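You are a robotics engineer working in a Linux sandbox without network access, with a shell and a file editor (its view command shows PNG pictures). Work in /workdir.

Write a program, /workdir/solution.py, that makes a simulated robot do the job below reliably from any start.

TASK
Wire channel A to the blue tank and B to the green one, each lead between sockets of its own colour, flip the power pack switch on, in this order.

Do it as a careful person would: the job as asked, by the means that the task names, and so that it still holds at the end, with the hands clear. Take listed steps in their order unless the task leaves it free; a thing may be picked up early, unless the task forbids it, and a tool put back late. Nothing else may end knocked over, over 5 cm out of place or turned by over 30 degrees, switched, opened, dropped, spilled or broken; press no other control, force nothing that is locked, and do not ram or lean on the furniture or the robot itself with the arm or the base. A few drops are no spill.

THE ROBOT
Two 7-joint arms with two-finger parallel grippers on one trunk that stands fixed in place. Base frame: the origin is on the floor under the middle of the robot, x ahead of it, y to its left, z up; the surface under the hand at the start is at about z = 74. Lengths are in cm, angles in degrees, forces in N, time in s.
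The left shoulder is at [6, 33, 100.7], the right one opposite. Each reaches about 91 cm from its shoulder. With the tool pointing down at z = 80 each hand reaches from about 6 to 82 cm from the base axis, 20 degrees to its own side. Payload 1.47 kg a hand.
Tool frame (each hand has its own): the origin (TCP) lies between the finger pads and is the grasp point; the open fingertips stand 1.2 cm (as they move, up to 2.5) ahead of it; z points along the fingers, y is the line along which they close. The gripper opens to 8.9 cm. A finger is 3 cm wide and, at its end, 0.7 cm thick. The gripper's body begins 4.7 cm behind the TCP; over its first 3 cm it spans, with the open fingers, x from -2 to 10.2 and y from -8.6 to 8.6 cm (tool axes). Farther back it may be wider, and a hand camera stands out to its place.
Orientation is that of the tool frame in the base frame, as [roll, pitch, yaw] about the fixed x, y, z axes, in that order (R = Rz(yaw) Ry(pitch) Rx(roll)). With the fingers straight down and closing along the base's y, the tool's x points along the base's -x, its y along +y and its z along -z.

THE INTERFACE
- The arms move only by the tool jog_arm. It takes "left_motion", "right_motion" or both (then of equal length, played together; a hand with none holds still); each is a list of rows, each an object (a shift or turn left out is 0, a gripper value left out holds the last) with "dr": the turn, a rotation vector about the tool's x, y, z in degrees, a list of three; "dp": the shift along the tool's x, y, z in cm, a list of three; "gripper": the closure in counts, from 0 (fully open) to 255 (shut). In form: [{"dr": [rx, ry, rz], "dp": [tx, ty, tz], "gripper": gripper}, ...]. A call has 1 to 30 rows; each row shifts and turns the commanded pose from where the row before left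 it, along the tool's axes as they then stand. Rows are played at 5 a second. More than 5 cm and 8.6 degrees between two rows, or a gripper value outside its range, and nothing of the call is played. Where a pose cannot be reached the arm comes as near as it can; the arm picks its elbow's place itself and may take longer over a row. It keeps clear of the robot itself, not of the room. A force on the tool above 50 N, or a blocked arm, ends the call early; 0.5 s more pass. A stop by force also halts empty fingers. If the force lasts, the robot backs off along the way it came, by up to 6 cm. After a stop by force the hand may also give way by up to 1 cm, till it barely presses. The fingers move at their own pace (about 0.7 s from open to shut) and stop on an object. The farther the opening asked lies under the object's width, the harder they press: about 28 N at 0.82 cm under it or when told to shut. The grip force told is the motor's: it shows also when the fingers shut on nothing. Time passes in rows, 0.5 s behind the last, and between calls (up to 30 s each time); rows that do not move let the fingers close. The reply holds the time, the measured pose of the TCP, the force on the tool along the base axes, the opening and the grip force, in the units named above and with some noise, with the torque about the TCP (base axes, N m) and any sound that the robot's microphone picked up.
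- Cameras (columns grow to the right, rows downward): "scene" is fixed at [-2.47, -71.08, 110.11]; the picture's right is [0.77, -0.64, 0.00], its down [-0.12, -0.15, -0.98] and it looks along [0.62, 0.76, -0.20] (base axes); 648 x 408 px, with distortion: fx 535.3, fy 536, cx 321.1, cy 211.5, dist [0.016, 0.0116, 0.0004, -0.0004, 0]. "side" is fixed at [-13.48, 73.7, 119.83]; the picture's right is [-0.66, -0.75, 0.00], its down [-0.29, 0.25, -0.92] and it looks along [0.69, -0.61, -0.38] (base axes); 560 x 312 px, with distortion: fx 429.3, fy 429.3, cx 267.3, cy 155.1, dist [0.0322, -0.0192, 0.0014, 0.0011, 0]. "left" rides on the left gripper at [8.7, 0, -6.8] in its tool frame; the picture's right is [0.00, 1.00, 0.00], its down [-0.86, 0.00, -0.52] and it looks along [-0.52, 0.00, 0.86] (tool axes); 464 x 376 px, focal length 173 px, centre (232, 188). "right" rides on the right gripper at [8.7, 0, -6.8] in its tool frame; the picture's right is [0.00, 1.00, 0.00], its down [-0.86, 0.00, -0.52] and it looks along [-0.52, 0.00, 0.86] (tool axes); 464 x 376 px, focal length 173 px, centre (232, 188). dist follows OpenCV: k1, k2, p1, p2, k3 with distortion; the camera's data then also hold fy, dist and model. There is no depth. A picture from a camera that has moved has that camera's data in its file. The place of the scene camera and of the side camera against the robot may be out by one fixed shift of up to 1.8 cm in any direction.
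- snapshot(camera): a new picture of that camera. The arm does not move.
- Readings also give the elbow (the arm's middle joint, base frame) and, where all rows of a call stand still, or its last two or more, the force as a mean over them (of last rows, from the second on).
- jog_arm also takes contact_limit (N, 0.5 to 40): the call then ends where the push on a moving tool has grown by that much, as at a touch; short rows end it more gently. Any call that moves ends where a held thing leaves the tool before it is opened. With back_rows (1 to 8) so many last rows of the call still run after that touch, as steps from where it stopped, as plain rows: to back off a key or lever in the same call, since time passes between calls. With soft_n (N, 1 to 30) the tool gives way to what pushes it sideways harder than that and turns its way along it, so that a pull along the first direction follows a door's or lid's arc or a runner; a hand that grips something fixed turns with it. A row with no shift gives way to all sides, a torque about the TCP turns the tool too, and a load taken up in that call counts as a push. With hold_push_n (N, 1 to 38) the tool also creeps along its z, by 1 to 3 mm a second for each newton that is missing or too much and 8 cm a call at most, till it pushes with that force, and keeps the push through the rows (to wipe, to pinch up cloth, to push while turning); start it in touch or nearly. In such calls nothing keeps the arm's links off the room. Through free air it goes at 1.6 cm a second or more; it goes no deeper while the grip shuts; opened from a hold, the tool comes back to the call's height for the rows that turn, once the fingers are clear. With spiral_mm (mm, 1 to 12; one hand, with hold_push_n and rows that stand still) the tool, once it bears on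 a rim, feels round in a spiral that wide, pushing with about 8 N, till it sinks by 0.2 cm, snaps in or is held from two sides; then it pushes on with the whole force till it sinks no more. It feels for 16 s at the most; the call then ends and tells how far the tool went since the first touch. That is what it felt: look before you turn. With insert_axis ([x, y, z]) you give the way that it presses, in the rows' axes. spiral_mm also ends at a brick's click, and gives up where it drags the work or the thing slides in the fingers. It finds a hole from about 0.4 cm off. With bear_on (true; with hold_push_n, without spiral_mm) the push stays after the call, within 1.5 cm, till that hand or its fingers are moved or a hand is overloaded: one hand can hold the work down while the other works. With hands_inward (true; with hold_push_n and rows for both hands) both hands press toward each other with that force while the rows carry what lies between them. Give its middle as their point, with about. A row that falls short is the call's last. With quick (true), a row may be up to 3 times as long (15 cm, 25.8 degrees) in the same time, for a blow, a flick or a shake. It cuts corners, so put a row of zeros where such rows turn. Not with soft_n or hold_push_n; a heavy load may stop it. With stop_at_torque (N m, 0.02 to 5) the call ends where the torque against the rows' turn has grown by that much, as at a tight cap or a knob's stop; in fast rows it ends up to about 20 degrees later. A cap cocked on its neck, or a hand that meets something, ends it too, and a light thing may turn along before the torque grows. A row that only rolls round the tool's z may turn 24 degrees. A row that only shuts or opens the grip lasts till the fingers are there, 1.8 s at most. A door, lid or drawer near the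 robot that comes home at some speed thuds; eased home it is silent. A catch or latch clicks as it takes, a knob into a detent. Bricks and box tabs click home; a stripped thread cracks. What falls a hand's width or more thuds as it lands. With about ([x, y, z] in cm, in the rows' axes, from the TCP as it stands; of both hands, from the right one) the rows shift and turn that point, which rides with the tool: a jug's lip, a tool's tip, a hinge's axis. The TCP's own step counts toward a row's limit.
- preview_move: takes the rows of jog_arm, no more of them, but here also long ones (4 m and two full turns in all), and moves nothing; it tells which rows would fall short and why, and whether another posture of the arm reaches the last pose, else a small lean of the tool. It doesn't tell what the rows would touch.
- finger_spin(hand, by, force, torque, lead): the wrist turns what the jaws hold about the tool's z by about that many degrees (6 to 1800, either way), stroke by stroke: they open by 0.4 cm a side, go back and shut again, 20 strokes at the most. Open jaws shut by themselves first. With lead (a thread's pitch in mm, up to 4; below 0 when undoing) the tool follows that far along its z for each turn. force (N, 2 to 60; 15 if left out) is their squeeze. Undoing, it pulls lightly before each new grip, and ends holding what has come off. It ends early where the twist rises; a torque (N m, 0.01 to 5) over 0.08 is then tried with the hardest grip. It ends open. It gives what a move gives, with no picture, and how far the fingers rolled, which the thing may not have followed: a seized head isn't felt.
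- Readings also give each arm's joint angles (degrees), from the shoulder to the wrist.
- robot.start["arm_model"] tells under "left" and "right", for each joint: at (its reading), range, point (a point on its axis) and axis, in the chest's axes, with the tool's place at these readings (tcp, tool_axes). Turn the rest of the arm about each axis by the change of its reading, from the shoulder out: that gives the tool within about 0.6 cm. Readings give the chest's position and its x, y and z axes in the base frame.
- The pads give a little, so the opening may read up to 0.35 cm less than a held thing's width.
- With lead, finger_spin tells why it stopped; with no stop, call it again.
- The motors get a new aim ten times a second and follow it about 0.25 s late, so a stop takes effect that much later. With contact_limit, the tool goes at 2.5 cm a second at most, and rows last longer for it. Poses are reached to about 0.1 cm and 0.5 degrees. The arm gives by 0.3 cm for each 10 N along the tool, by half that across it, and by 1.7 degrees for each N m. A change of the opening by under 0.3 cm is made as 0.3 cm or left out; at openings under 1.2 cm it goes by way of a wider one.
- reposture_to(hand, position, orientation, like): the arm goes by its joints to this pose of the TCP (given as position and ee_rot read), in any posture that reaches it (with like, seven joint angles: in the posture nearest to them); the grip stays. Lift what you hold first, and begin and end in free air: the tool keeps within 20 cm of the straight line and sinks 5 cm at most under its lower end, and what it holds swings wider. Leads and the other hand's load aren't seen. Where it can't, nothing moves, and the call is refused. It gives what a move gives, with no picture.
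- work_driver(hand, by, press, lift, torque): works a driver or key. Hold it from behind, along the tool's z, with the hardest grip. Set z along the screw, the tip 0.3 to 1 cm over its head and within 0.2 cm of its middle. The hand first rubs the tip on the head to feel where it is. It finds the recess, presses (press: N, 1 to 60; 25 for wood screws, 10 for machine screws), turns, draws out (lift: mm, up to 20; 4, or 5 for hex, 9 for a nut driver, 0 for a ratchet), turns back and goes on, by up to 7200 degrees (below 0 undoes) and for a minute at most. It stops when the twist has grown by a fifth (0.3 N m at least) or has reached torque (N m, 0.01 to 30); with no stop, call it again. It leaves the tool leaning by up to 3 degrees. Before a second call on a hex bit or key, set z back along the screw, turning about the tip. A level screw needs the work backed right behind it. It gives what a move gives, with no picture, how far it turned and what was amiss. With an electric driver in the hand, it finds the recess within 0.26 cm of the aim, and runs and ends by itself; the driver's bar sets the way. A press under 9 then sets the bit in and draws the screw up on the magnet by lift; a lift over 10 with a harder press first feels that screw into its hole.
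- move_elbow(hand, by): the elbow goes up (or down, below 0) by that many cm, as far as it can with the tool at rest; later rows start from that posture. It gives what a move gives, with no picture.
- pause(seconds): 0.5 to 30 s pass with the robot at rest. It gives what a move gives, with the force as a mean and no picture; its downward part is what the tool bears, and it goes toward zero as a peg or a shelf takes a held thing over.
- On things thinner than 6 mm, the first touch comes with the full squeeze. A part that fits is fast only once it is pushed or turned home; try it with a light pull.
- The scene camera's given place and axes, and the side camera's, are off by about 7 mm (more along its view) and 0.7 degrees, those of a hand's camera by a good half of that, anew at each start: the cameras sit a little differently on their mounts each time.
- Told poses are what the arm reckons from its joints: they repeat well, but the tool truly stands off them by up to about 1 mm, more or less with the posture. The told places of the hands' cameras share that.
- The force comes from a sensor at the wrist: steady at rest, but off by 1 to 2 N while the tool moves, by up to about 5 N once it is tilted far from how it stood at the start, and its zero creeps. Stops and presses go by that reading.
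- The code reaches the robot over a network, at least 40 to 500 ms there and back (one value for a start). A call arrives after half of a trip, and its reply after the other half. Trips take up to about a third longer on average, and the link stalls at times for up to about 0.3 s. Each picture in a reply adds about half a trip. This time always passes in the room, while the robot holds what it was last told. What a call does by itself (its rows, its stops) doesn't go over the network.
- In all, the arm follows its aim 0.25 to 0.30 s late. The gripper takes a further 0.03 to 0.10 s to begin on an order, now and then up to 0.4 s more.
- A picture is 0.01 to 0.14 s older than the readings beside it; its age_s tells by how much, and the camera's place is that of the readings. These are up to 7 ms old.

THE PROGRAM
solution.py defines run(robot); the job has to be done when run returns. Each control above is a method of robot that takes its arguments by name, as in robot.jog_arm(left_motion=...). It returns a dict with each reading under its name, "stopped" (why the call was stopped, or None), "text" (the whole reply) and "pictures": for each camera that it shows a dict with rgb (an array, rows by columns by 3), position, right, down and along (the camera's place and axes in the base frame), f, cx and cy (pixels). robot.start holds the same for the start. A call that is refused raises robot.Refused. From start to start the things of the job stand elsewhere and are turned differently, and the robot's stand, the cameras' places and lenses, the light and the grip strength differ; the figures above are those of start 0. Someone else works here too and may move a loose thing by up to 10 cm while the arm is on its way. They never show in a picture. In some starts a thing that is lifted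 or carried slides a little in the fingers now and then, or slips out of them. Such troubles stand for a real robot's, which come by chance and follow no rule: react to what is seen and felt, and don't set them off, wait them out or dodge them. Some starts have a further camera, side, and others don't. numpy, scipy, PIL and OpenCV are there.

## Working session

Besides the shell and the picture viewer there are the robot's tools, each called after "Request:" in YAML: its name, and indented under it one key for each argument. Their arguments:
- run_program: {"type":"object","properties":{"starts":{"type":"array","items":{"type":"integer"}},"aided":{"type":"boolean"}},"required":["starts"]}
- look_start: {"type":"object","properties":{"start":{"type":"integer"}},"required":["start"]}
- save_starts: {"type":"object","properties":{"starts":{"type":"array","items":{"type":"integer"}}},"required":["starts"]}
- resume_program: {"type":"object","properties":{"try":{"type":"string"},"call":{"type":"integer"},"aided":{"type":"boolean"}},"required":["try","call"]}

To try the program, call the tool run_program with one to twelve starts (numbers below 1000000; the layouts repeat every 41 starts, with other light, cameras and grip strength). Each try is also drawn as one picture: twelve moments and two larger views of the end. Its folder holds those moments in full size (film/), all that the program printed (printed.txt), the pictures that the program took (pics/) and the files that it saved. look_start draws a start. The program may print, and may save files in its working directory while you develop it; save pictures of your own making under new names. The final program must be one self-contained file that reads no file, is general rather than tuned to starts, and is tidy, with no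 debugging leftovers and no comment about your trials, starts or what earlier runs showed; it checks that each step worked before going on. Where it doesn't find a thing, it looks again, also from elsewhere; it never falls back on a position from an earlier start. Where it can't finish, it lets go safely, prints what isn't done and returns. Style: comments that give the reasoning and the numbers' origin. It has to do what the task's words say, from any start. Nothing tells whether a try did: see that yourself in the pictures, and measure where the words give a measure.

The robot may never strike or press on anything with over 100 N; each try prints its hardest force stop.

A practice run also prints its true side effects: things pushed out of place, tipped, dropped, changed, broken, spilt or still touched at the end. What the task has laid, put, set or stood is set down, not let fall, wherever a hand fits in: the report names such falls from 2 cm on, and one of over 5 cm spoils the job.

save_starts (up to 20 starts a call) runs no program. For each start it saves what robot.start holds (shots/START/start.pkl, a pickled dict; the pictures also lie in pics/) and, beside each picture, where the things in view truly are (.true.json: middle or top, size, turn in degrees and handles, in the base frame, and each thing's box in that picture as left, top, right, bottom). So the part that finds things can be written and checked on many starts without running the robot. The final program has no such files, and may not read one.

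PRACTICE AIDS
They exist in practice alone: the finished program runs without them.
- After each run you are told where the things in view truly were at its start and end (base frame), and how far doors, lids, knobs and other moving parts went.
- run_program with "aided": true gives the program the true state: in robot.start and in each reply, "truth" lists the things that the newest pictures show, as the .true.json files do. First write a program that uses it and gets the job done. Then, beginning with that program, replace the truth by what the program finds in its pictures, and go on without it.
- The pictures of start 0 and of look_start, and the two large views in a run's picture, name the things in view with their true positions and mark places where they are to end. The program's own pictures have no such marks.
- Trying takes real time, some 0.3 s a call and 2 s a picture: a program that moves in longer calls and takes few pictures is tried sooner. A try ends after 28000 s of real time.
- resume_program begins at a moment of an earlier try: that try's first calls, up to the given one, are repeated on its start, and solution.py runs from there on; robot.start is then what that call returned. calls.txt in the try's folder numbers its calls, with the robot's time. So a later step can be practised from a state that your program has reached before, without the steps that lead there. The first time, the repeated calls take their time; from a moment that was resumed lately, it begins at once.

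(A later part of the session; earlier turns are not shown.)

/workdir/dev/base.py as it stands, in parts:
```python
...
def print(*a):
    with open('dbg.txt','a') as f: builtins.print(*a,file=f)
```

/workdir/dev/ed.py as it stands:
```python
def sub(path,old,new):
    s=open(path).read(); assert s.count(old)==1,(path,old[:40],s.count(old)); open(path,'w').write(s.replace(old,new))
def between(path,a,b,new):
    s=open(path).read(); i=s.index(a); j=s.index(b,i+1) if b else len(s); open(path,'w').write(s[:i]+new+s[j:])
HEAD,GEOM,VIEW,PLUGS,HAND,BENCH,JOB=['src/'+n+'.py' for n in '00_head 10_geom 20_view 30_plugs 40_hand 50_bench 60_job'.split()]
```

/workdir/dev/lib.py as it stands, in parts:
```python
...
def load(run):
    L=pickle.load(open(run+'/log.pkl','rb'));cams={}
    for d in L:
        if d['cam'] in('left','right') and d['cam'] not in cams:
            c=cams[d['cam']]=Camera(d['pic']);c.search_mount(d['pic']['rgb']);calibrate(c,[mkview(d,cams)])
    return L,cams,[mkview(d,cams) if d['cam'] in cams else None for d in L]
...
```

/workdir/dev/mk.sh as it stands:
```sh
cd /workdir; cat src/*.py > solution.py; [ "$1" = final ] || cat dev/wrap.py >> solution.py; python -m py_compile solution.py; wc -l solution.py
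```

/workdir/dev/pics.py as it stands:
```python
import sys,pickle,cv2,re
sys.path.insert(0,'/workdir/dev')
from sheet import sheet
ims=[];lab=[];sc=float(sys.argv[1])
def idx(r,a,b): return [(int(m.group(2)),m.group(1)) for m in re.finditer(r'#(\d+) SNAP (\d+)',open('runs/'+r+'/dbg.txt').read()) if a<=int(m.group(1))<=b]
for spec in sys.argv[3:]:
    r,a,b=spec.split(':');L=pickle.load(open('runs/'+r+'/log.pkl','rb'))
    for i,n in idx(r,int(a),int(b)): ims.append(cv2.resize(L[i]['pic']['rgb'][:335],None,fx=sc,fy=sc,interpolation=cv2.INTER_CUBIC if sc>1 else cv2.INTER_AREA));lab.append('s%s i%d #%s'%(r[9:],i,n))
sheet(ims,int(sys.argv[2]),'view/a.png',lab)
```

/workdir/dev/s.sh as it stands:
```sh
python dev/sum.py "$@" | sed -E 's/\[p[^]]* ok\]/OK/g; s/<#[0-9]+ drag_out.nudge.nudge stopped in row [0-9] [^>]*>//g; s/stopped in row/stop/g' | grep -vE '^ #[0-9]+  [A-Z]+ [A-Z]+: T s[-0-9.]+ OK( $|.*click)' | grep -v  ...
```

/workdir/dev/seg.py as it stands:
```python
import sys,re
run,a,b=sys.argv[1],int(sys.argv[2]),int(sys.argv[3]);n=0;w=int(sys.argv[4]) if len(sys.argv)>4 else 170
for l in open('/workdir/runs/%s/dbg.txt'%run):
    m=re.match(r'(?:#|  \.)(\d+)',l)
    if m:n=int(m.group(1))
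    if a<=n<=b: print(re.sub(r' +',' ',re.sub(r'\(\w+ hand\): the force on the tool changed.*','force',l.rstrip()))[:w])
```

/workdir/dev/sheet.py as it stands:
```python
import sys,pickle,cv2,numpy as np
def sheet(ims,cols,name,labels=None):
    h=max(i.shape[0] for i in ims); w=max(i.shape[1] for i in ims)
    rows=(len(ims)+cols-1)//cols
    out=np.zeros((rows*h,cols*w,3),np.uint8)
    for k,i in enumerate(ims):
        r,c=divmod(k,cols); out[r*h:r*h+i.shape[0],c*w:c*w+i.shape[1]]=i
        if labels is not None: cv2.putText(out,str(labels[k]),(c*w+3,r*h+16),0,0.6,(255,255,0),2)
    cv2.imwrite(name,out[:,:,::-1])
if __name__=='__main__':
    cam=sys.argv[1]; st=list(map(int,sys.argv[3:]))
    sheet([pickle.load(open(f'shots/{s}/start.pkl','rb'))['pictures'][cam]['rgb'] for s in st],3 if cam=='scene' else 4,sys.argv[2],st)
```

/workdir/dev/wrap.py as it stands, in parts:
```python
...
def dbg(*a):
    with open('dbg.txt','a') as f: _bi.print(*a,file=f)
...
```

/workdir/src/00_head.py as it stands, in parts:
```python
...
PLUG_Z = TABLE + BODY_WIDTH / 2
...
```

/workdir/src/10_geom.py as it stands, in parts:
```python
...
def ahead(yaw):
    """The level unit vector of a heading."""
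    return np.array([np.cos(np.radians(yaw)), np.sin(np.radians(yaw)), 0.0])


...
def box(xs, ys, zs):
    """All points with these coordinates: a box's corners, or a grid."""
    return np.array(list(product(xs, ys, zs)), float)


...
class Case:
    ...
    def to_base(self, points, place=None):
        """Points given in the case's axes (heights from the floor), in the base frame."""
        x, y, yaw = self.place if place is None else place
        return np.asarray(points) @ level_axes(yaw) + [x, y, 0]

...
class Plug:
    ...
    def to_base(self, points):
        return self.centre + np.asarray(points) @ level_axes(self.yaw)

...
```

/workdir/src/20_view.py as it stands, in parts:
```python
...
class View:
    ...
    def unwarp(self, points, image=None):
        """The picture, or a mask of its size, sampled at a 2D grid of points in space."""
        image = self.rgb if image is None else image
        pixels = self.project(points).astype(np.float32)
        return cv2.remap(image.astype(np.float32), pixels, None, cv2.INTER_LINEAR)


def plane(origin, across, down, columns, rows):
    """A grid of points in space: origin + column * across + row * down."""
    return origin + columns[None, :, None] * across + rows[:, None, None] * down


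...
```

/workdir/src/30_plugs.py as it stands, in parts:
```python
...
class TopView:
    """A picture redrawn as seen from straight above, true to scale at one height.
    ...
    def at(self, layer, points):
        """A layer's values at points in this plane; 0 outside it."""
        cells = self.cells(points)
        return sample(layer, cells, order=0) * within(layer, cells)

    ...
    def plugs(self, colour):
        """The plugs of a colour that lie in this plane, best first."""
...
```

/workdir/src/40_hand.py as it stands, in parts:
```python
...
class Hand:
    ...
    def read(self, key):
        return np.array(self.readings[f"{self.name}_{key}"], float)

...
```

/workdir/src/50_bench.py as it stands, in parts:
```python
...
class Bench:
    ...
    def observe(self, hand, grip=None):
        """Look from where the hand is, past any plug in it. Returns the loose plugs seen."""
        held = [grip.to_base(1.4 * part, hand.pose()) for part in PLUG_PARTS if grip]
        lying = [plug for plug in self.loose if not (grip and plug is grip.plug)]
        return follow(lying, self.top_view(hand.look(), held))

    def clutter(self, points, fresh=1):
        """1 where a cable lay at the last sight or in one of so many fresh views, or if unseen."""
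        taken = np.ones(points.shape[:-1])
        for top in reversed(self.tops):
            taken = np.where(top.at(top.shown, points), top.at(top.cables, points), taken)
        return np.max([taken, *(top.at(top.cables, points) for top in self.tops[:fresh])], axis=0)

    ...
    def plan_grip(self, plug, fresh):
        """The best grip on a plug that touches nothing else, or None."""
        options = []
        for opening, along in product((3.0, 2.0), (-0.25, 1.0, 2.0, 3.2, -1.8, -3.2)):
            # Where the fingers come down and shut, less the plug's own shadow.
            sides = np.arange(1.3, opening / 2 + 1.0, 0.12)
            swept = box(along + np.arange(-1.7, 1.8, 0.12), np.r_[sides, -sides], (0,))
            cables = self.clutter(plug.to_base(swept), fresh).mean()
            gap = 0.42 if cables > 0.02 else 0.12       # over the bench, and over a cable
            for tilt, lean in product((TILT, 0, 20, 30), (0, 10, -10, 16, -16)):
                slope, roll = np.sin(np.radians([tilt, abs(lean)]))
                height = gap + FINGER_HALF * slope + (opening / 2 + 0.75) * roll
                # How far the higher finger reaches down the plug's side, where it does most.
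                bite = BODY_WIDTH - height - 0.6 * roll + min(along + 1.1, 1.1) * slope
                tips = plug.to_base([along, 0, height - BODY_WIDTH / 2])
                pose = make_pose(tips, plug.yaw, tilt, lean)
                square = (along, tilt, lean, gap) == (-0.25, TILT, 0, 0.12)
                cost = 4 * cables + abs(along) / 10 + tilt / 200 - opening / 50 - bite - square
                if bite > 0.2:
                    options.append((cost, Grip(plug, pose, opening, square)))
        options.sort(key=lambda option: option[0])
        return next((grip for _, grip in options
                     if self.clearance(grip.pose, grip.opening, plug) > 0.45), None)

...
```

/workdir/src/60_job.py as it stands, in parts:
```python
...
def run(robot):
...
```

View /workdir/view/a.png

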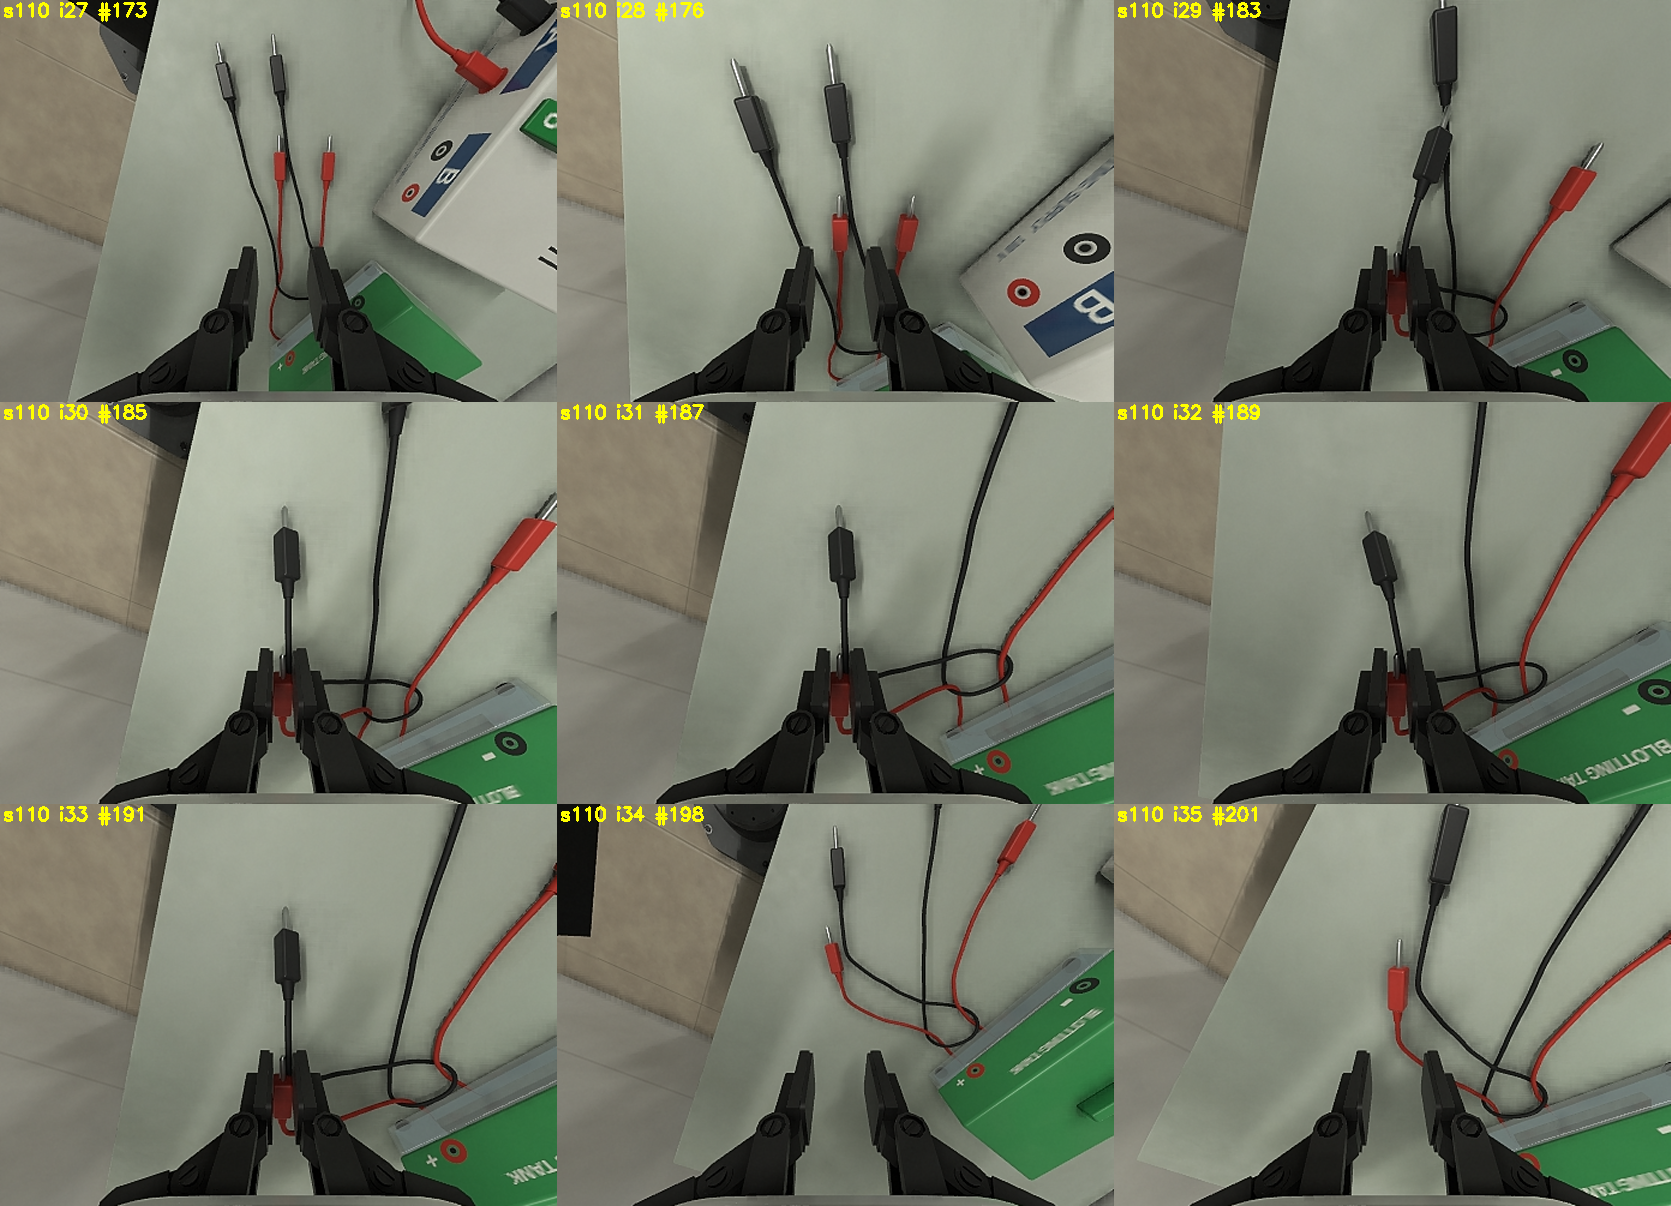

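```bash
cd /workdir && cat > dev/inner.py <<'E'
exec(open('/workdir/dev/lib.py').read())
import re
from multiprocessing import Pool
def job(run):
    try: L,cams,V=load(run)
    except Exception as e: return []
    txt=open(run+'/dbg.txt').read();out=[]
    for m in re.finditer(r'SNAP (\d+) \w+ (?:confirm|find_plug)/observe\n== observe[^\n]*\n== plan_grip \[<(\w+) \[\s*(\S+)\s+([-\d.]+)\s*\] (\S+)>',txt):
        i=int(m.group(1));v=V[i];p=Plug(m.group(2),np.array([float(m.group(3)),float(m.group(4)),PLUG_Z]),float(m.group(5)))
        top=TopView(v,p.centre,7,[],0)
        near=[q for q in top.plugs(p.colour) if np.linalg.norm(q.centre-p.centre)<1]
        if not near: continue
        p=near[0]
        g=plane(p.centre,ahead(p.yaw+90),-ahead(p.yaw),np.arange(-3,3,.1),np.arange(-4,5,.1))
        im=v.unwarp(g).clip(0,255).astype(np.uint8);c=top.at(top.cables,g)
        f=[]
        for lo,hi in((0.75,1.3),(0.9,1.3),(1.3,2.0)):
            s=np.arange(lo,hi,.1);f.append(top.at(top.cables,p.to_base(box(np.arange(-1.95,1.5,.1),np.r_[s,-s],(0,)))).mean())
        out.append((run[-12:].split('/')[-1],i,p.colour,f,np.hstack([im,np.dstack([c*255]*3).astype(np.uint8)])))
    return out
if __name__=='__main__':
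    runs=sum((sorted(glob.glob('/workdir/runs/%s_*'%r)) for r in sys.argv[1:]),[])
    R=sum(Pool(4).map(job,runs),[]);pickle.dump(R,open('/tmp/inner.pkl','wb'))
    F=np.array([r[3] for r in R]);free=F[:,2]<.02
    print(len(R),free.sum());print(np.percentile(F[free],[50,75,90,95,98,99,100],axis=0).round(3).T.tolist())
    R=sorted([r for r in R if r[3][2]<.06],key=lambda r:-r[3][0])[:48]
    sheet([cv2.resize(r[4],None,fx=1.6,fy=1.6) for r in R],8,'view/a.png',['%s %.2f %.2f'%(r[0].split('start')[1],r[3][0],r[3][1]) for r in R])
E
nproc; time python dev/inner.py 047 044 030
```

```text
2
500 458
[[0.0, 0.0, 0.0, 0.002, 0.007, 0.011, 0.121], [0.0, 0.0, 0.0, 0.0, 0.0, 0.009, 0.039], [0.0, 0.0, 0.0, 0.0, 0.0, 0.0, 0.012]]
real	0m56.812s
user	1m46.171s
sys	0m4.722s
```

View /workdir/view/a.png

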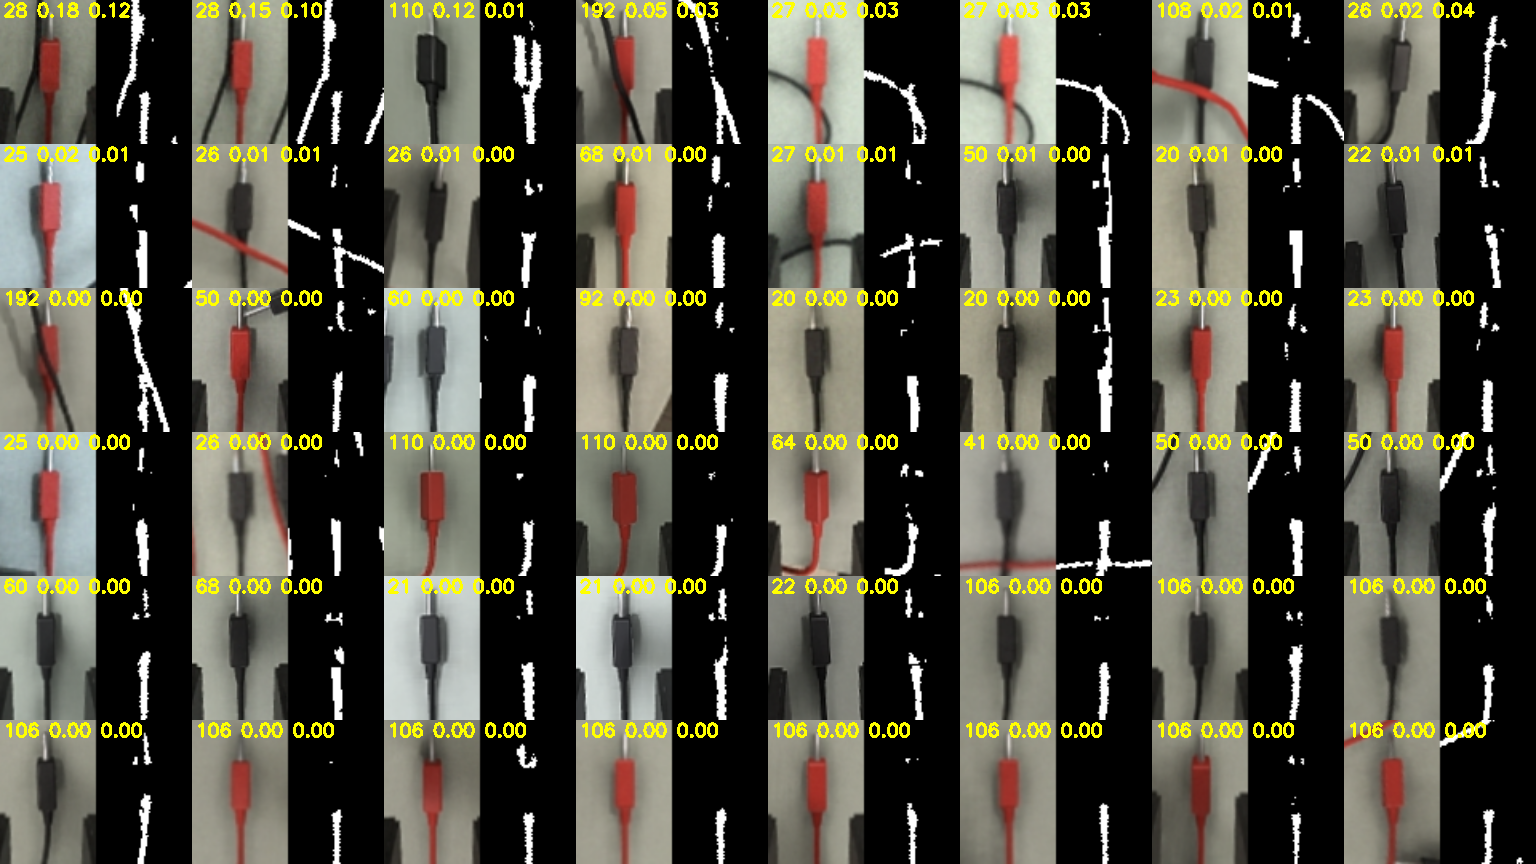

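```bash
cd /workdir && python - <<'E'
exec(open('dev/ed.py').read())
sub(BENCH,'''        options = []
        for opening, along in product((3.0, 2.0), (-0.25,''','''        # Jaws that shut on a cable right beside the plug squeeze it under, and lift it too.
        flanks = box(np.arange(-1.5, 1.6, 0.12), (-1.1, -0.9, 0.9, 1.1), (0,))
        flanked = self.clutter(plug.to_base(flanks)).mean() > 0.06      # shade gives under 0.04
        options = []
        for opening, along in product((3.0, 2.0), (-0.25,''')
sub(BENCH,'''gap = 0.42 if cables > 0.02 else 0.12       # over the bench, and over a cable''','''gap = 0.42 if flanked or cables > 0.02 else 0.12    # over a cable, or over the bench''')
E
cat > dev/inner2.py <<'E'
exec(open('/workdir/dev/lib.py').read())
import re
from multiprocessing import Pool
def job(run):
    try: L,cams,V=load(run)
    except Exception as e: return []
    txt=open(run+'/dbg.txt').read();out=[]
    for m in re.finditer(r'SNAP (\d+) \w+ (?:confirm|find_plug)/observe\n== observe[^\n]*\n== plan_grip \[<(\w+) \[\s*(\S+)\s+([-\d.]+)\s*\] (\S+)> \d\] -> (.*)',txt):
        i=int(m.group(1));v=V[i];p=Plug(m.group(2),np.array([float(m.group(3)),float(m.group(4)),PLUG_Z]),float(m.group(5)))
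        top=TopView(v,p.centre,7,[],0)
        near=[q for q in top.plugs(p.colour) if np.linalg.norm(q.centre-p.centre)<1]
        if near: p=near[0]
        f=top.at(top.cables,p.to_base(box(np.arange(-1.5, 1.6, 0.12), (-1.1, -0.9, 0.9, 1.1), (0,)))).mean()
        if f>.02: out.append((run.split('/')[-1],i,p.colour,round(f,3),bool(near),m.group(6)))
    return out
if __name__=='__main__':
    runs=sum((sorted(glob.glob('/workdir/runs/%s_*'%r)) for r in sys.argv[1:]),[])
    for r in sum(Pool(2).map(job,runs),[]): print(*r)
E
python dev/inner2.py 047 044 030 027
```

```text
047_start108 39 black 0.048 True <grip [ 50.89 -21.15  74.42  94.68   0.     0.  ] 3.0 False None>
047_start108 42 black 0.038 True <grip [ 52.76 -21.04  74.42  73.23   0.     0.  ] 2.0 False None>
047_start110 27 red 0.183 True <grip [ 52.72 -15.09  74.12 116.52   0.     0.  ] 3.0 False None>
047_start110 28 red 0.192 True <grip [ 52.27 -14.17  74.12 117.3    0.     0.  ] 3.0 False None>
047_start151 27 red 0.183 True <grip [ 52.69 -15.04  74.12 117.03   0.     0.  ] 3.0 False None>
047_start151 28 red 0.173 True <grip [ 52.66 -15.02  74.12 117.53   0.     0.  ] 3.0 False None>
047_start192 27 red 0.163 True <grip [ 52.71 -15.07  74.12 116.33   0.     0.  ] 3.0 False None>
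047_start192 28 red 0.173 True <grip [ 52.74 -15.09  74.12 116.96   0.     0.  ] 3.0 False None>
047_start192 50 red 0.048 True <grip [ 56.6  -16.58  74.38 106.06   0.    10.  ] 3.0 True None>
044_start110 27 red 0.173 True <grip [ 52.72 -15.06  74.12 117.05   0.     0.  ] 3.0 False None>
044_start110 28 red 0.183 True <grip [ 52.28 -14.18  74.12 117.7    0.     0.  ] 3.0 False None>
044_start110 30 red 0.096 True <grip [ 48.77 -17.2   74.12 144.83   0.     0.  ] 3.0 False None>
044_start110 31 red 0.038 True <grip [ 47.89 -16.5   74.12 144.31   0.     0.  ] 3.0 False None>
044_start110 37 red 0.173 True <grip [ 43.94 -27.26  74.42 179.92   0.     0.  ] 3.0 False None>
044_start110 42 black 0.029 True <grip [ 49.49  -8.25  74.38 119.95   0.    10.  ] 3.0 True None>
030_start23 13 black 0.067 True <grip [42.62 37.1  74.12 46.62  0.    0.  ] 3.0 False None>
030_start26 55 black 0.048 True <grip [ 39.77 -12.46  74.38  47.93   0.    10.  ] 3.0 True None>
030_start27 43 red 0.038 True <grip [ 37.03  -7.99  74.12 121.78   0.     0.  ] 3.0 False None>
030_start27 45 red 0.087 True <grip [ 36.47  -2.74  74.12 112.85   0.     0.  ] 3.0 False None>
030_start27 46 red 0.029 True <grip [ 37.11  -3.28  74.12 105.59   0.     0.  ] 3.0 False None>
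030_start27 47 red 0.048 True <grip [ 37.05  -3.09  74.12 105.13   0.     0.  ] 3.0 False None>
030_start27 49 red 0.058 True <grip [ 37.11   0.7   74.12 102.25   0.     0.  ] 3.0 False None>
030_start28 27 red 0.173 True <grip [ 52.71 -15.17  74.12 116.61   0.     0.  ] 3.0 False None>
030_start28 28 red 0.192 True <grip [ 52.66 -15.    74.12 117.41   0.     0.  ] 3.0 False None>
030_start28 29 red 0.115 True <grip [ 53.05 -16.07  74.38 116.11   0.    10.  ] 3.0 True None>
030_start28 30 red 0.144 True <grip [ 52.48 -15.    74.12 117.01   0.     0.  ] 3.0 False None>
030_start28 41 black 0.048 True <grip [46.56 -8.62 75.   95.28 16.   10.  ] 3.0 False None>
027_start16 40 red 0.144 True <grip [ 43.51 -18.34  74.42 111.45   0.     0.  ] 3.0 False None>
027_start51 31 red 0.038 True <grip [ 41.31  10.32  74.12 -32.52   0.     0.  ] 3.0 False None>
```

```bash
cd /workdir && sh dev/mk.sh
```

```text
1665 solution.py
```

Request:
run_program:
  starts: [233,274,109,57]

```text
start 233: the program ran to its end; ended at 549 s after 362 calls; force stops 0; side effects: none; picture: runs/048_start233/film.png
truly, at the start (base frame, cm): red lead middle [43.5, 20.4, 74.2]; red plug middle [39.8, 4.9, 74.6], turned 87.0 degrees; red plug middle [44.7, 4.5, 74.6], turned 89.0 degrees; black lead middle [57.6, 24.1, 74.2]; black plug middle [54.8, 8.5, 74.6], turned 92.0 degrees; black plug middle [59.8, 8.4, 74.6], turned 86.0 degrees; black lead middle [56.8, -21.6, 74.3]; black plug middle [44.7, -10.9, 74.6], turned 168.0 degrees; black plug middle [48.9, -8.2, 74.6], turned -167.0 degrees; red lead middle [62.0, -28.4, 74.3]; red plug middle [52.9, -15.5, 74.6], turned 162.0 degrees; red plug middle [57.6, -13.1, 74.6], turned -97.0 degrees; power pack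 switch middle [67.3, -5.0, 83.4], turned to -12.0 degrees (shut -12.0, open 12.0); green blotting tank middle [72.5, -32.3, 79.3], turned -103.0 degrees
truly, at the end (base frame, cm): red lead middle [55.2, 9.6, 76.2]; red plug middle [71.0, 11.8, 78.8], turned 102.0 degrees; red plug middle [63.8, -2.1, 78.8], turned 113.0 degrees; black lead middle [53.5, 13.8, 76.1]; black plug middle [68.8, 23.5, 78.8], turned 172.0 degrees; black plug middle [63.8, 2.1, 78.8], turned 105.0 degrees; black lead middle [56.6, -22.1, 76.2]; black plug middle [67.0, -24.8, 78.8], turned 41.0 degrees; black plug middle [63.8, -7.9, 78.8], turned -65.0 degrees; red lead middle [60.3, -25.6, 75.8]; red plug middle [64.2, -36.5, 78.8], turned 83.0 degrees; red plug middle [63.8, -12.1, 78.8], turned 27.0 degrees; power pack switch middle [67.4, -5.0, 83.4], turned to 12.0 degrees (shut -12.0, open 12.0); green blotting tank middle [72.6, -32.3, 79.3], turned -103.0 degrees
truly, parts that move: power pack switch turns from -12 (shut) to 12 (open) degrees: -12 at the start, -12 to 12 on the way, 12 at the end
Done: finding the things
Done: wiring channel A to the blue tank
Done: wiring channel B to the green tank
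Done: switching the power pack on

start 274: the program ran to its end; ended at 576 s after 347 calls; force stops 0; side effects: none; picture: runs/048_start274/film.png
truly, at the start (base frame, cm): red lead middle [43.5, 20.4, 74.2]; red plug middle [39.8, 4.9, 74.6], turned 87.0 degrees; red plug middle [44.7, 4.5, 74.6], turned 89.0 degrees; black lead middle [57.6, 24.1, 74.2]; black plug middle [54.8, 8.5, 74.6], turned 92.0 degrees; black plug middle [59.8, 8.4, 74.6], turned 86.0 degrees; black lead middle [56.8, -21.6, 74.3]; black plug middle [44.7, -10.9, 74.6], turned 168.0 degrees; black plug middle [48.9, -8.2, 74.6], turned -167.0 degrees; red lead middle [62.0, -28.4, 74.3]; red plug middle [52.9, -15.5, 74.6], turned 162.0 degrees; red plug middle [57.6, -13.1, 74.6], turned -97.0 degrees; power pack switch middle [67.3, -5.0, 83.4], turned to -12.0 degrees (shut -12.0, open 12.0)
truly, at the end (base frame, cm): red lead middle [55.3, 9.6, 76.2]; red plug middle [71.2, 11.7, 78.8], turned 102.0 degrees; red plug middle [63.8, -2.1, 78.8], turned 118.0 degrees; black lead middle [53.5, 13.7, 76.1]; black plug middle [68.8, 23.4, 78.8], turned -119.0 degrees; black plug middle [63.8, 2.1, 78.8], turned 114.0 degrees; black lead middle [56.8, -22.2, 76.2]; black plug middle [67.1, -24.8, 78.8], turned 41.0 degrees; black plug middle [63.8, -7.9, 78.8], turned 24.0 degrees; red lead middle [60.4, -25.3, 75.8]; red plug middle [64.3, -36.5, 78.8], turned 81.0 degrees; red plug middle [63.8, -12.1, 78.8], turned 54.0 degrees; power pack switch middle [67.4, -5.0, 83.4], turned to 12.0 degrees (shut -12.0, open 12.0); green blotting tank middle [72.7, -32.4, 79.3], turned -103.0 degrees
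truly, parts that move: power pack switch turns from -12 (shut) to 12 (open) degrees: -12 at the start, -12 to 12 on the way, 12 at the end
Done: finding the things
Done: wiring channel A to the blue tank
Done: wiring channel B to the green tank
Done: switching the power pack on

start 109: the program ran to its end; ended at 531 s after 341 calls; force stops 0; side effects: none; picture: runs/048_start109/film.png
truly, at the start (base frame, cm): red lead middle [31.9, 27.6, 73.4]; red plug middle [38.9, 13.5, 74.6], turned -118.0 degrees; red plug middle [43.0, 16.4, 74.6], turned 145.0 degrees; black lead middle [54.5, 41.3, 74.2]; black plug middle [50.9, 25.8, 74.6], turned 90.0 degrees; black plug middle [55.9, 25.5, 74.6], turned 84.0 degrees; black lead middle [45.9, -15.0, 74.3]; black plug middle [37.4, -1.5, 74.6], turned -177.0 degrees; black plug middle [42.0, 0.4, 74.6], turned 146.0 degrees; red lead middle [43.9, -18.1, 74.4]; red plug middle [48.9, -2.7, 74.6], turned -118.0 degrees; red plug middle [53.5, -6.0, 74.6], turned -114.0 degrees; power pack switch middle [63.3, 10.1, 83.4], turned to -12.0 degrees (shut -12.0, open 12.0)
truly, at the end (base frame, cm): red lead middle [48.1, 23.0, 76.1]; red plug middle [62.9, 30.0, 78.8], turned 172.0 degrees; red plug middle [59.5, 12.5, 78.8], turned -117.0 degrees; black lead middle [48.0, 29.1, 76.1]; black plug middle [61.3, 41.9, 78.8], turned 159.0 degrees; black plug middle [58.9, 16.6, 78.8], turned 133.0 degrees; black lead middle [46.7, -3.2, 76.0]; black plug middle [58.7, -7.3, 78.8], turned 19.0 degrees; black plug middle [60.3, 6.7, 78.8], turned 12.0 degrees; red lead middle [46.8, -8.5, 76.2]; red plug middle [59.1, -19.3, 78.8], turned -33.0 degrees; red plug middle [60.9, 2.6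, 78.8], turned 27.0 degrees; power pack switch middle [63.5, 10.1, 83.4], turned to 12.0 degrees (shut -12.0, open 12.0); blue blotting tank middle [69.2, 36.9, 79.3], turned -82.0 degrees
truly, parts that move: power pack switch turns from -12 (shut) to 12 (open) degrees: -12 at the start, -12 to 12 on the way, 12 at the end
Done: finding the things
Done: wiring channel A to the blue tank
Done: wiring channel B to the green tank
Done: switching the power pack on

start 57: the program ran to its end; ended at 673 s after 387 calls; force stops 0; side effects: none; picture: runs/048_start57/film.png
truly, at the start (base frame, cm): red lead middle [41.6, 12.9, 74.2]; red plug middle [36.5, -2.7, 74.6], turned 71.0 degrees; red plug middle [41.8, -2.5, 74.6], turned 87.0 degrees; black lead middle [48.6, 15.7, 74.3]; black plug middle [46.1, 0.7, 74.6], turned 46.0 degrees; black plug middle [50.9, -0.6, 74.6], turned 69.0 degrees; black lead middle [42.9, -37.7, 74.3]; black plug middle [35.1, -23.9, 74.6], turned -66.0 degrees; black plug middle [40.1, -22.0, 74.6], turned 128.0 degrees; red lead middle [41.6, -27.5, 74.3]; red plug middle [39.1, -12.2, 74.6], turned 32.0 degrees; red plug middle [42.4, -11.7, 74.6], turned 69.0 degrees; power pack switch middle [57.6, -4.5, 83.4], turned to -12.0 degrees (shut -12.0, open 12.0); green blotting tank middle [64.3, -29.3, 79.3], turned -77.0 degrees; blue blotting tank middle [56.7, 22.4, 79.3], turned -90.0 degrees; power pack middle [64.3, -4.4, 78.6], turned -89.0 degrees
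truly, at the end (base frame, cm): red lead middle [38.5, 5.7, 76.1]; red plug middle [49.5, 16.3, 78.8], turned 111.0 degrees; red plug middle [54.1, -1.6, 78.8], turned 124.0 degrees; black lead middle [46.0, 20.2, 75.8]; black plug middle [49.5, 28.3, 78.8], turned 101.0 degrees; black plug middle [54.1, 2.5, 78.8], turned 103.0 degrees; black lead middle [43.6, -21.1, 76.2]; black plug middle [55.9, -25.1, 78.8], turned 84.0 degrees; black plug middle [54.2, -7.5, 78.8], turned 59.0 degrees; red lead middle [45.0, -26.1, 76.1]; red plug middle [58.6, -36.8, 78.8], turned 69.0 degrees; red plug middle [54.2, -11.7, 78.8], turned 65.0 degrees; power pack switch middle [57.8, -4.5, 83.4], turned to 12.0 degrees (shut -12.0, open 12.0); blue blotting tank middle [56.7, 22.4, 79.3], turned -90.0 degrees; green blotting tank middle [64.3, -29.3, 79.3], turned -77.0 degrees
truly, parts that move: power pack switch turns from -12 (shut) to 12 (open) degrees: -12 at the start, -12 to 12 on the way, 12 at the end
Done: finding the things
Done: wiring channel A to the blue tank
Done: wiring channel B to the green tank
Done: switching the power pack on
```

```bash
cd /workdir; sh dev/s.sh 048
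```

```text
048_start109 t 531/983 
 #44  T set_down#55 BLUE RED: T s-0.02 OK 
 #203  T set_down#214 GREEN BLACK: T s0.10 OK 
048_start233 t 549/1029 
 #47  T set_down#58 BLUE RED: T s0.06 OK 
 #175  GREEN RED: t(l0,t-0,z74.5) set_down#185 T s-0.02 miss miss OK 
048_start274 t 575/1038 
 #44  T set_down#55 BLUE RED: T s-0.02 OK 
 #175  GREEN RED: t(l0,t0,z74.5) set_down#185 T s-0.08 OK 
048_start57 t 673/1372 
 #79  A BLACK: drag_out#82  take- T s-0.04 OK 
 #235  B BLACK: t(l0,t0,z74.4) set_down#246 T s-0.04 OK 
 #288  B RED: t(l-0,t0,z74.4) set_down#299 <#301 set_down/carry stop 1 (righ> <#303 set_down/carry stop 2 (righ> <#305 set_down/carry stop 3 (righ> <#307 set_down/carry stop 3 (righ> <#309 set_down/carry stop 3 (righ> t(l0,t0,z74.5) set_down#324 <#326 set_down/carry stop 4 (righ> <#328 set_down/carry stop 2 (righ> T s0.00 OK 0.15 -4.54 84.26  0.52 -0.18 24.8 ] F [-0.2 -0.8  2.1] click
```

```bash
cd /workdir; python dev/seg.py 048_start57 286 345 175 | grep -v plan_route; python dev/pics.py 0.85 4 048_start57:286:345
```

```text
 .286 [53.66 -7.72 79.98 0.12 0.1 9. ] F [ 0.3 -0.2 -0.1]
#287 t503/934 jog r face/travel/rise/move [53.24, -7.7, 90.01] [-179.9, -9.0, 0.1] F [0.4, 0.0, -0.3] op 2.2 [ 151 -24 -116 115 -34 51 53]
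#288 t505/936 jog r check/face/travel/move [43.87, -7.61, 89.92] [-179.8, -10.1, 0.6] F [0.4, -0.5, -0.2] op 2.2 [112 -11 -75 134 -24 43 53]
#289 SNAP 39 right plug_in/check/face
== is_seated [<B black [55.29 -4.58 0.45]>] -> True
== fill -> None
== plan_order [[[<red [ 42.6 -23.23] 93> <B red [55.29 -4.58 0.45]>]]] -> [[<red [ 42.6 -23.23] 93> <B red [55.29 -4.58 0.45]>]]
>> make_way [[[<red [ 42.6 -23.23] 93> <B red [55.29 -4.58 0.45]>]]]
== make_way -> None
>> fill [<red [ 42.6 -23.23] 93> <B red [55.29 -4.58 0.45]>]
>> take [<red [ 42.6 -23.23] 93>]
#290 t506/937 jog r fill/take/grip [43.84, -7.53, 89.98] [179.9, -10.0, 0.7] F [0.2, 0.0, -0.2] op 3.0 [112 -11 -75 134 -24 43 53]
#291 t510/939 jog r take/find_plug/travel/move [42.93, -28.79, 89.85] [-179.9, -10.3, 93.3] F [-0.1, 0.3, -0.2] op 3.0 [ 85 -62 -73 139 -51 72 -50]
#292 SNAP 40 right find_plug/observe
== observe [] -> [<red [ 44.37 -20.11] 111>]
== plan_grip [<red [ 44.37 -20.11] 111> 1] -> <grip [ 44.46 -20.34 74.42 110.7 0. 0. ] 3.0 False None>
#293 t513/942 jog r take/confirm/travel/move [44.44, -20.34, 90.02] [180.0, 0.2, 110.5] F [0.2, 0.1, -0.2] op 3.0 [107 -52 -76 132 -53 74 -52]
#294 t515/944 jog r take/confirm/move [44.48, -20.24, 81.91] [180.0, 0.1, 110.9] F [0.2, 0.2, -0.4] op 3.0 [113 -52 -90 136 -62 64 -48]
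#295 SNAP 41 right confirm/observe
== observe [] -> [<red [ 44.32 -19.98] 111>]
== plan_grip [<red [ 44.32 -19.98] 111> 2] -> <grip [ 44.41 -20.21 74.42 111.34 0. 0. ] 3.0 False None>
#296 t516/946 jog r fill/take/grip [44.49, -20.25, 81.92] [180.0, 0.1, 110.9] F [0.2, 0.2, -0.2] op 3.0 [113 -52 -90 136 -62 64 -49]
#297 t518/947 jog r take/lower/move [44.4, -20.26, 79.37] [179.7, -0.2, 111.4] F [0.3, 0.3, -0.4] op 3.0 [115 -53 -95 137 -66 60 -48]
 .298 [ 44.44 -20.16 74.52 111.4 -0.3 0.2 ] F [0.1 0.2 0.8]
#299 t526/978 jog r fill/take/grip [44.42, -20.21, 76.92] [179.7, -0.2, 111.4] F [0.1, 0.2, 0.2] op 1.27 [ 118 -54 -100 137 -69 58 -46]
 .300 [ 44.41 -20.18 74.71 111.4 -0.3 0.2 ] F [ 0.2 0.2 -0.4]
== take -> <grip [ 44.43 -20.2 74.42 111.4 -0.3 0.2 ] 3.0 False [ 0.24 -0. 2.32]>
>> set_down [<grip [ 44.43 -20.2 74.42 111.4 -0.3 0.2 ] 3.0 False [ 0.24 -0. 2.32]>]
== free_spot [<grip [ 44.43 -20.2 74.42 111.4 -0.3 0.2 ] 3.0 False [ 0.24 -0. 2.32]> [ 44.32 -19.95 74.89] 111.40 []] -> [ 39.32 -17.95 74.6 ]
#301 t531/1004 jog r set_down/carry/move [44.4, -20.18, 77.86] [179.7, -0.2, 111.3] F [0.1, 0.1, -0.3] op 1.27 [117 -53 -98 137 -68 59 -46] stopped in row 1 force
#302 SNAP 42 right set_down/observe
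== observe [<grip [ 44.43 -20.2 74.42 111.4 -0.3 0.2 ] 3.0 False [ 0.24 -0. 2.32]>] -> []
== free_spot [<grip [ 44.43 -20.2 74.42 111.4 -0.3 0.2 ] 3.0 False [ 0.24 -0. 2.32]> [ 39.32 -17.95 74.6 ] 111.40 []] -> [ 39.32 -17.95 74.6 ]
#303 t537/1032 jog r set_down/carry/move [43.91, -20.32, 81.82] [179.7, -0.2, 111.3] F [-4.0, -2.2, -0.2] op 1.32 [112 -52 -90 138 -62 62 -49] stopped in row 2 force
#304 SNAP 43 right set_down/observe
== observe [<grip [ 44.43 -20.2 74.42 111.4 -0.3 0.2 ] 3.0 False [ 0.24 -0. 2.32]>] -> []
== free_spot [<grip [ 44.43 -20.2 74.42 111.4 -0.3 0.2 ] 3.0 False [ 0.24 -0. 2.32]> [ 39.32 -17.95 74.6 ] 111.40 []] -> [ 38.32 -17.95 74.6 ]
#305 t541/1055 jog r set_down/carry/move [42.51, -20.35, 81.93] [179.5, -0.3, 111.3] F [2.4, 3.1, -0.2] op 1.32 [109 -51 -88 141 -62 62 -48] stopped in row 3 force
#306 SNAP 44 right set_down/observe
== observe [<grip [ 44.43 -20.2 74.42 111.4 -0.3 0.2 ] 3.0 False [ 0.24 -0. 2.32]>] -> []
== free_spot [<grip [ 44.43 -20.2 74.42 111.4 -0.3 0.2 ] 3.0 False [ 0.24 -0. 2.32]> [ 38.32 -17.95 74.6 ] 111.40 []] -> [ 41.32 -17.95 74.6 ]
#307 t545/1072 jog r set_down/carry/move [42.77, -20.63, 81.93] [178.9, -0.5, 111.2] F [2.7, 3.6, -0.2] op 1.32 [108 -51 -88 141 -62 61 -48] stopped in row 3 force
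#308 SNAP 45 right set_down/observe
== observe [<grip [ 44.43 -20.2 74.42 111.4 -0.3 0.2 ] 3.0 False [ 0.24 -0. 2.32]>] -> []
== free_spot [<grip [ 44.43 -20.2 74.42 111.4 -0.3 0.2 ] 3.0 False [ 0.24 -0. 2.32]> [ 41.32 -17.95 74.6 ] 111.40 []] -> [ 42.32 -16.95 74.6 ]
#309 t550/1092 jog r set_down/carry/move [43.36, -20.19, 81.72] [-179.9, -0.1, 110.6] F [-0.3, -0.3, -0.2] op 1.15 [111 -51 -90 138 -61 62 -48] stopped in row 3 (right hand): 
#310 SNAP 46 right set_down/observe
== observe [<grip [ 44.43 -20.2 74.42 111.4 -0.3 0.2 ] 3.0 False [ 0.24 -0. 2.32]>] -> []
#311 t552/1104 jog r plug_in/set_down/move [43.36, -20.17, 76.99] [-179.9, -0.1, 110.6] F [-0.1, 0.0, 0.0] op 1.15 [ 117 -52 -100 139 -68 56 -45]
#312 t554/1107 jog r set_down/release/grip [43.36, -20.18, 77.02] [-179.9, -0.1, 111.1] F [-0.2, 0.0, -0.1] op 2.95 [ 117 -52 -100 139 -68 56 -46]
 .313 [ 43.31 -20.21 75.98 111. 0.1 0.1 ] F [-0.1 -0.1 -0.4]
== set_down -> None
>> take [<red [ 43.27 -19.94] 111>]
#314 t560/1117 jog r take/rise/move [43.36, -20.24, 90.05] [-180.0, -0.1, 111.1] F [-0.2, 0.1, -0.4] op 2.95 [105 -50 -75 134 -51 72 -53]
#315 t561/1118 jog r fill/take/grip [43.36, -20.24, 90.03] [-179.9, -0.1, 111.1] F [-0.2, 0.0, -0.5] op 2.95 [105 -50 -75 134 -51 72 -53]
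#316 t562/1119 jog r take/find_plug/travel/move [45.12, -24.97, 89.96] [179.9, -10.3, 110.7] F [-0.3, -0.2, -0.5] op 2.95 [ 97 -59 -77 132 -49 73 -63]
#317 SNAP 47 right find_plug/observe
== observe [] -> [<red [ 43.99 -19.53] 110>]
== plan_grip [<red [ 43.99 -19.53] 110> 1] -> <grip [ 44.07 -19.76 74.42 109.93 0. 0. ] 3.0 False None>
#318 t564/1121 jog r take/confirm/travel/move [44.12, -19.82, 89.97] [-179.9, 0.3, 109.8] F [0.8, -0.2, -0.5] op 2.95 [107 -49 -76 133 -51 72 -52]
#319 t565/1122 jog r take/confirm/move [44.12, -19.72, 81.87] [-179.9, 0.0, 109.8] F [0.1, 0.1, -0.3] op 2.95 [113 -50 -91 137 -60 62 -48]
#320 SNAP 48 right confirm/observe
== observe [] -> [<red [ 44.06 -19.58] 110>]
== plan_grip [<red [ 44.06 -19.58] 110> 2] -> <grip [ 44.14 -19.81 74.42 109.68 0. 0. ] 3.0 False None>
#321 t567/1124 jog r fill/take/grip [44.1, -19.73, 81.87] [-180.0, -0.1, 109.8] F [0.0, 0.0, -0.2] op 2.95 [113 -50 -91 137 -60 61 -48]
#322 t569/1125 jog r take/lower/move [44.1, -19.82, 79.44] [-180.0, 0.0, 109.8] F [-0.1, 0.2, -0.3] op 2.95 [116 -50 -96 137 -64 58 -46]
 .323 [ 44.17 -19.78 74.5 109.8 0. 0.1 ] F [ 0. 0. -0.2]
#324 t572/1130 jog r fill/take/grip [44.17, -19.8, 77.0] [-180.0, -0.1, 109.7] F [0.0, -0.1, -0.2] op 1.2 [ 119 -51 -101 137 -67 56 -45]
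 .325 [ 44.18 -19.85 74.71 109.7 0. 0.1 ] F [-0.2 -0.3 -0.4]
== take -> <grip [ 44.17 -19.8 74.5 109.7 0. 0.1 ] 3.0 False [ 0.24 -0. 2.4 ]>
>> set_down [<grip [ 44.17 -19.8 74.5 109.7 0. 0.1 ] 3.0 False [ 0.24 -0. 2.4 ]>]
== free_spot [<grip [ 44.17 -19.8 74.5 109.7 0. 0.1 ] 3.0 False [ 0.24 -0. 2.4 ]> [ 44.1 -19.62 74.81] 109.70 []] -> [ 39.1 -19.62 74.6 ]
#326 t580/1160 jog r set_down/carry/move [41.77, -21.52, 81.87] [-180.0, -0.1, 109.8] F [0.4, 0.5, -0.5] op 1.2 [106 -49 -87 142 -60 60 -49] stopped in row 4 force
#327 SNAP 49 right set_down/observe
== observe [<grip [ 44.17 -19.8 74.5 109.7 0. 0.1 ] 3.0 False [ 0.24 -0. 2.4 ]>] -> []
== free_spot [<grip [ 44.17 -19.8 74.5 109.7 0. 0.1 ] 3.0 False [ 0.24 -0. 2.4 ]> [ 39.1 -19.62 74.6 ] 109.70 []] -> [ 39.1 -19.62 74.6 ]
#328 t583/1177 jog r set_down/carry/move [41.4, -21.7, 81.91] [179.5, -0.3, 109.6] F [2.6, 3.3, -1.0] op 1.2 [104 -49 -86 144 -60 60 -48] stopped in row 2 force
#329 SNAP 50 right set_down/observe
== observe [<grip [ 44.17 -19.8 74.5 109.7 0. 0.1 ] 3.0 False [ 0.24 -0. 2.4 ]>] -> []
== free_spot [<grip [ 44.17 -19.8 74.5 109.7 0. 0.1 ] 3.0 False [ 0.24 -0. 2.4 ]> [ 39.1 -19.62 74.6 ] 109.70 []] -> [ 41.1 -17.62 74.6 ]
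#330 t587/1192 jog r set_down/carry/move [42.2, -20.83, 81.66] [-179.8, 0.3, 109.7] F [0.0, -0.2, -0.4] op 1.2 [108 -48 -88 141 -60 60 -48]
#331 SNAP 51 right set_down/observe
== observe [<grip [ 44.17 -19.8 74.5 109.7 0. 0.1 ] 3.0 False [ 0.24 -0. 2.4 ]>] -> []
== free_spot [<grip [ 44.17 -19.8 74.5 109.7 0. 0.1 ] 3.0 False [ 0.24 -0. 2.4 ]> [ 41.1 -17.62 74.6 ] 109.70 []] -> [ 41.1 -17.62 74.6 ]
#332 t593/1213 jog r plug_in/set_down/move [41.1, -17.76, 77.15] [-179.7, -0.3, 109.8] F [0.0, -0.5, -0.3] op 1.2 [119 -48 -99 141 -66 54 -41]
#333 t594/1217 jog r set_down/release/grip [41.11, -17.77, 77.17] [-179.7, -0.3, 109.7] F [0.0, 0.0, 0.0] op 3.0 [119 -48 -99 141 -66 54 -41]
 .334 [ 41.07 -17.78 76.15 109.8 0.2 0.3 ] F [ 0.4 -0.1 -0.3]
== set_down -> None
>> take [<red [ 41. -17.52] 110>]
#335 t600/1232 jog r take/rise/move [41.2, -17.76, 90.0] [-179.8, -0.3, 109.7] F [-0.1, 0.0, -0.2] op 3.0 [106 -48 -73 137 -48 70 -48]
#336 t601/1233 jog r fill/take/grip [41.19, -17.76, 89.97] [-179.7, -0.3, 109.8] F [-0.1, -0.1, -0.1] op 3.0 [106 -48 -73 137 -48 70 -48]
#337 t602/1234 jog r take/find_plug/travel/move [42.8, -22.66, 90.02] [179.9, -10.0, 109.8] F [-0.1, 0.5, -0.1] op 3.0 [ 97 -58 -75 136 -48 71 -59]
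#338 SNAP 52 right find_plug/observe
== observe [] -> [<red [ 41.3 -17.14] 119>]
== plan_grip [<red [ 41.3 -17.14] 119> 1] -> <grip [ 41.43 -17.36 74.38 118.78 0. 10. ] 2.0 True None>
#339 t604/1236 jog r take/confirm/travel/move [41.66, -17.72, 89.95] [-179.8, -9.7, 118.7] F [-0.1, -0.1, -0.2] op 3.0 [106 -56 -76 135 -48 71 -60]
#340 t606/1237 jog r take/confirm/move [41.59, -17.7, 81.83] [180.0, -10.1, 118.8] F [-0.1, -0.2, 0.0] op 3.0 [110 -57 -90 139 -58 60 -59]
#341 SNAP 53 right confirm/observe
== observe [] -> [<red [ 41.23 -17.03] 118>]
== plan_grip [<red [ 41.23 -17.03] 118> 2] -> <grip [ 41.34 -17.25 74.38 118.24 0. 10. ] 3.0 True None>
#342 t607/1238 jog r fill/take/grip [41.6, -17.71, 81.86] [179.9, -10.1, 118.8] F [-0.2, -0.1, -0.1] op 3.0 [110 -57 -90 139 -58 60 -59]
#343 t609/1241 jog r take/lower/move [41.51, -17.67, 79.28] [-180.0, -10.1, 118.4] F [-0.1, 0.1, -0.1] op 3.0 [112 -57 -95 140 -61 57 -57]
 .344 [ 41.49 -17.17 74.57 118.36 -0.2 10.1 ] F [-0.5 -0.5 3.6]
#345 t612/1253 jog r fill/take/grip [41.63, -17.62, 76.96] [179.8, -10.1, 118.4] F [-0.4, -0.4, 0.2] op 1.2 [ 115 -58 -100 140 -64 54 -56]
```

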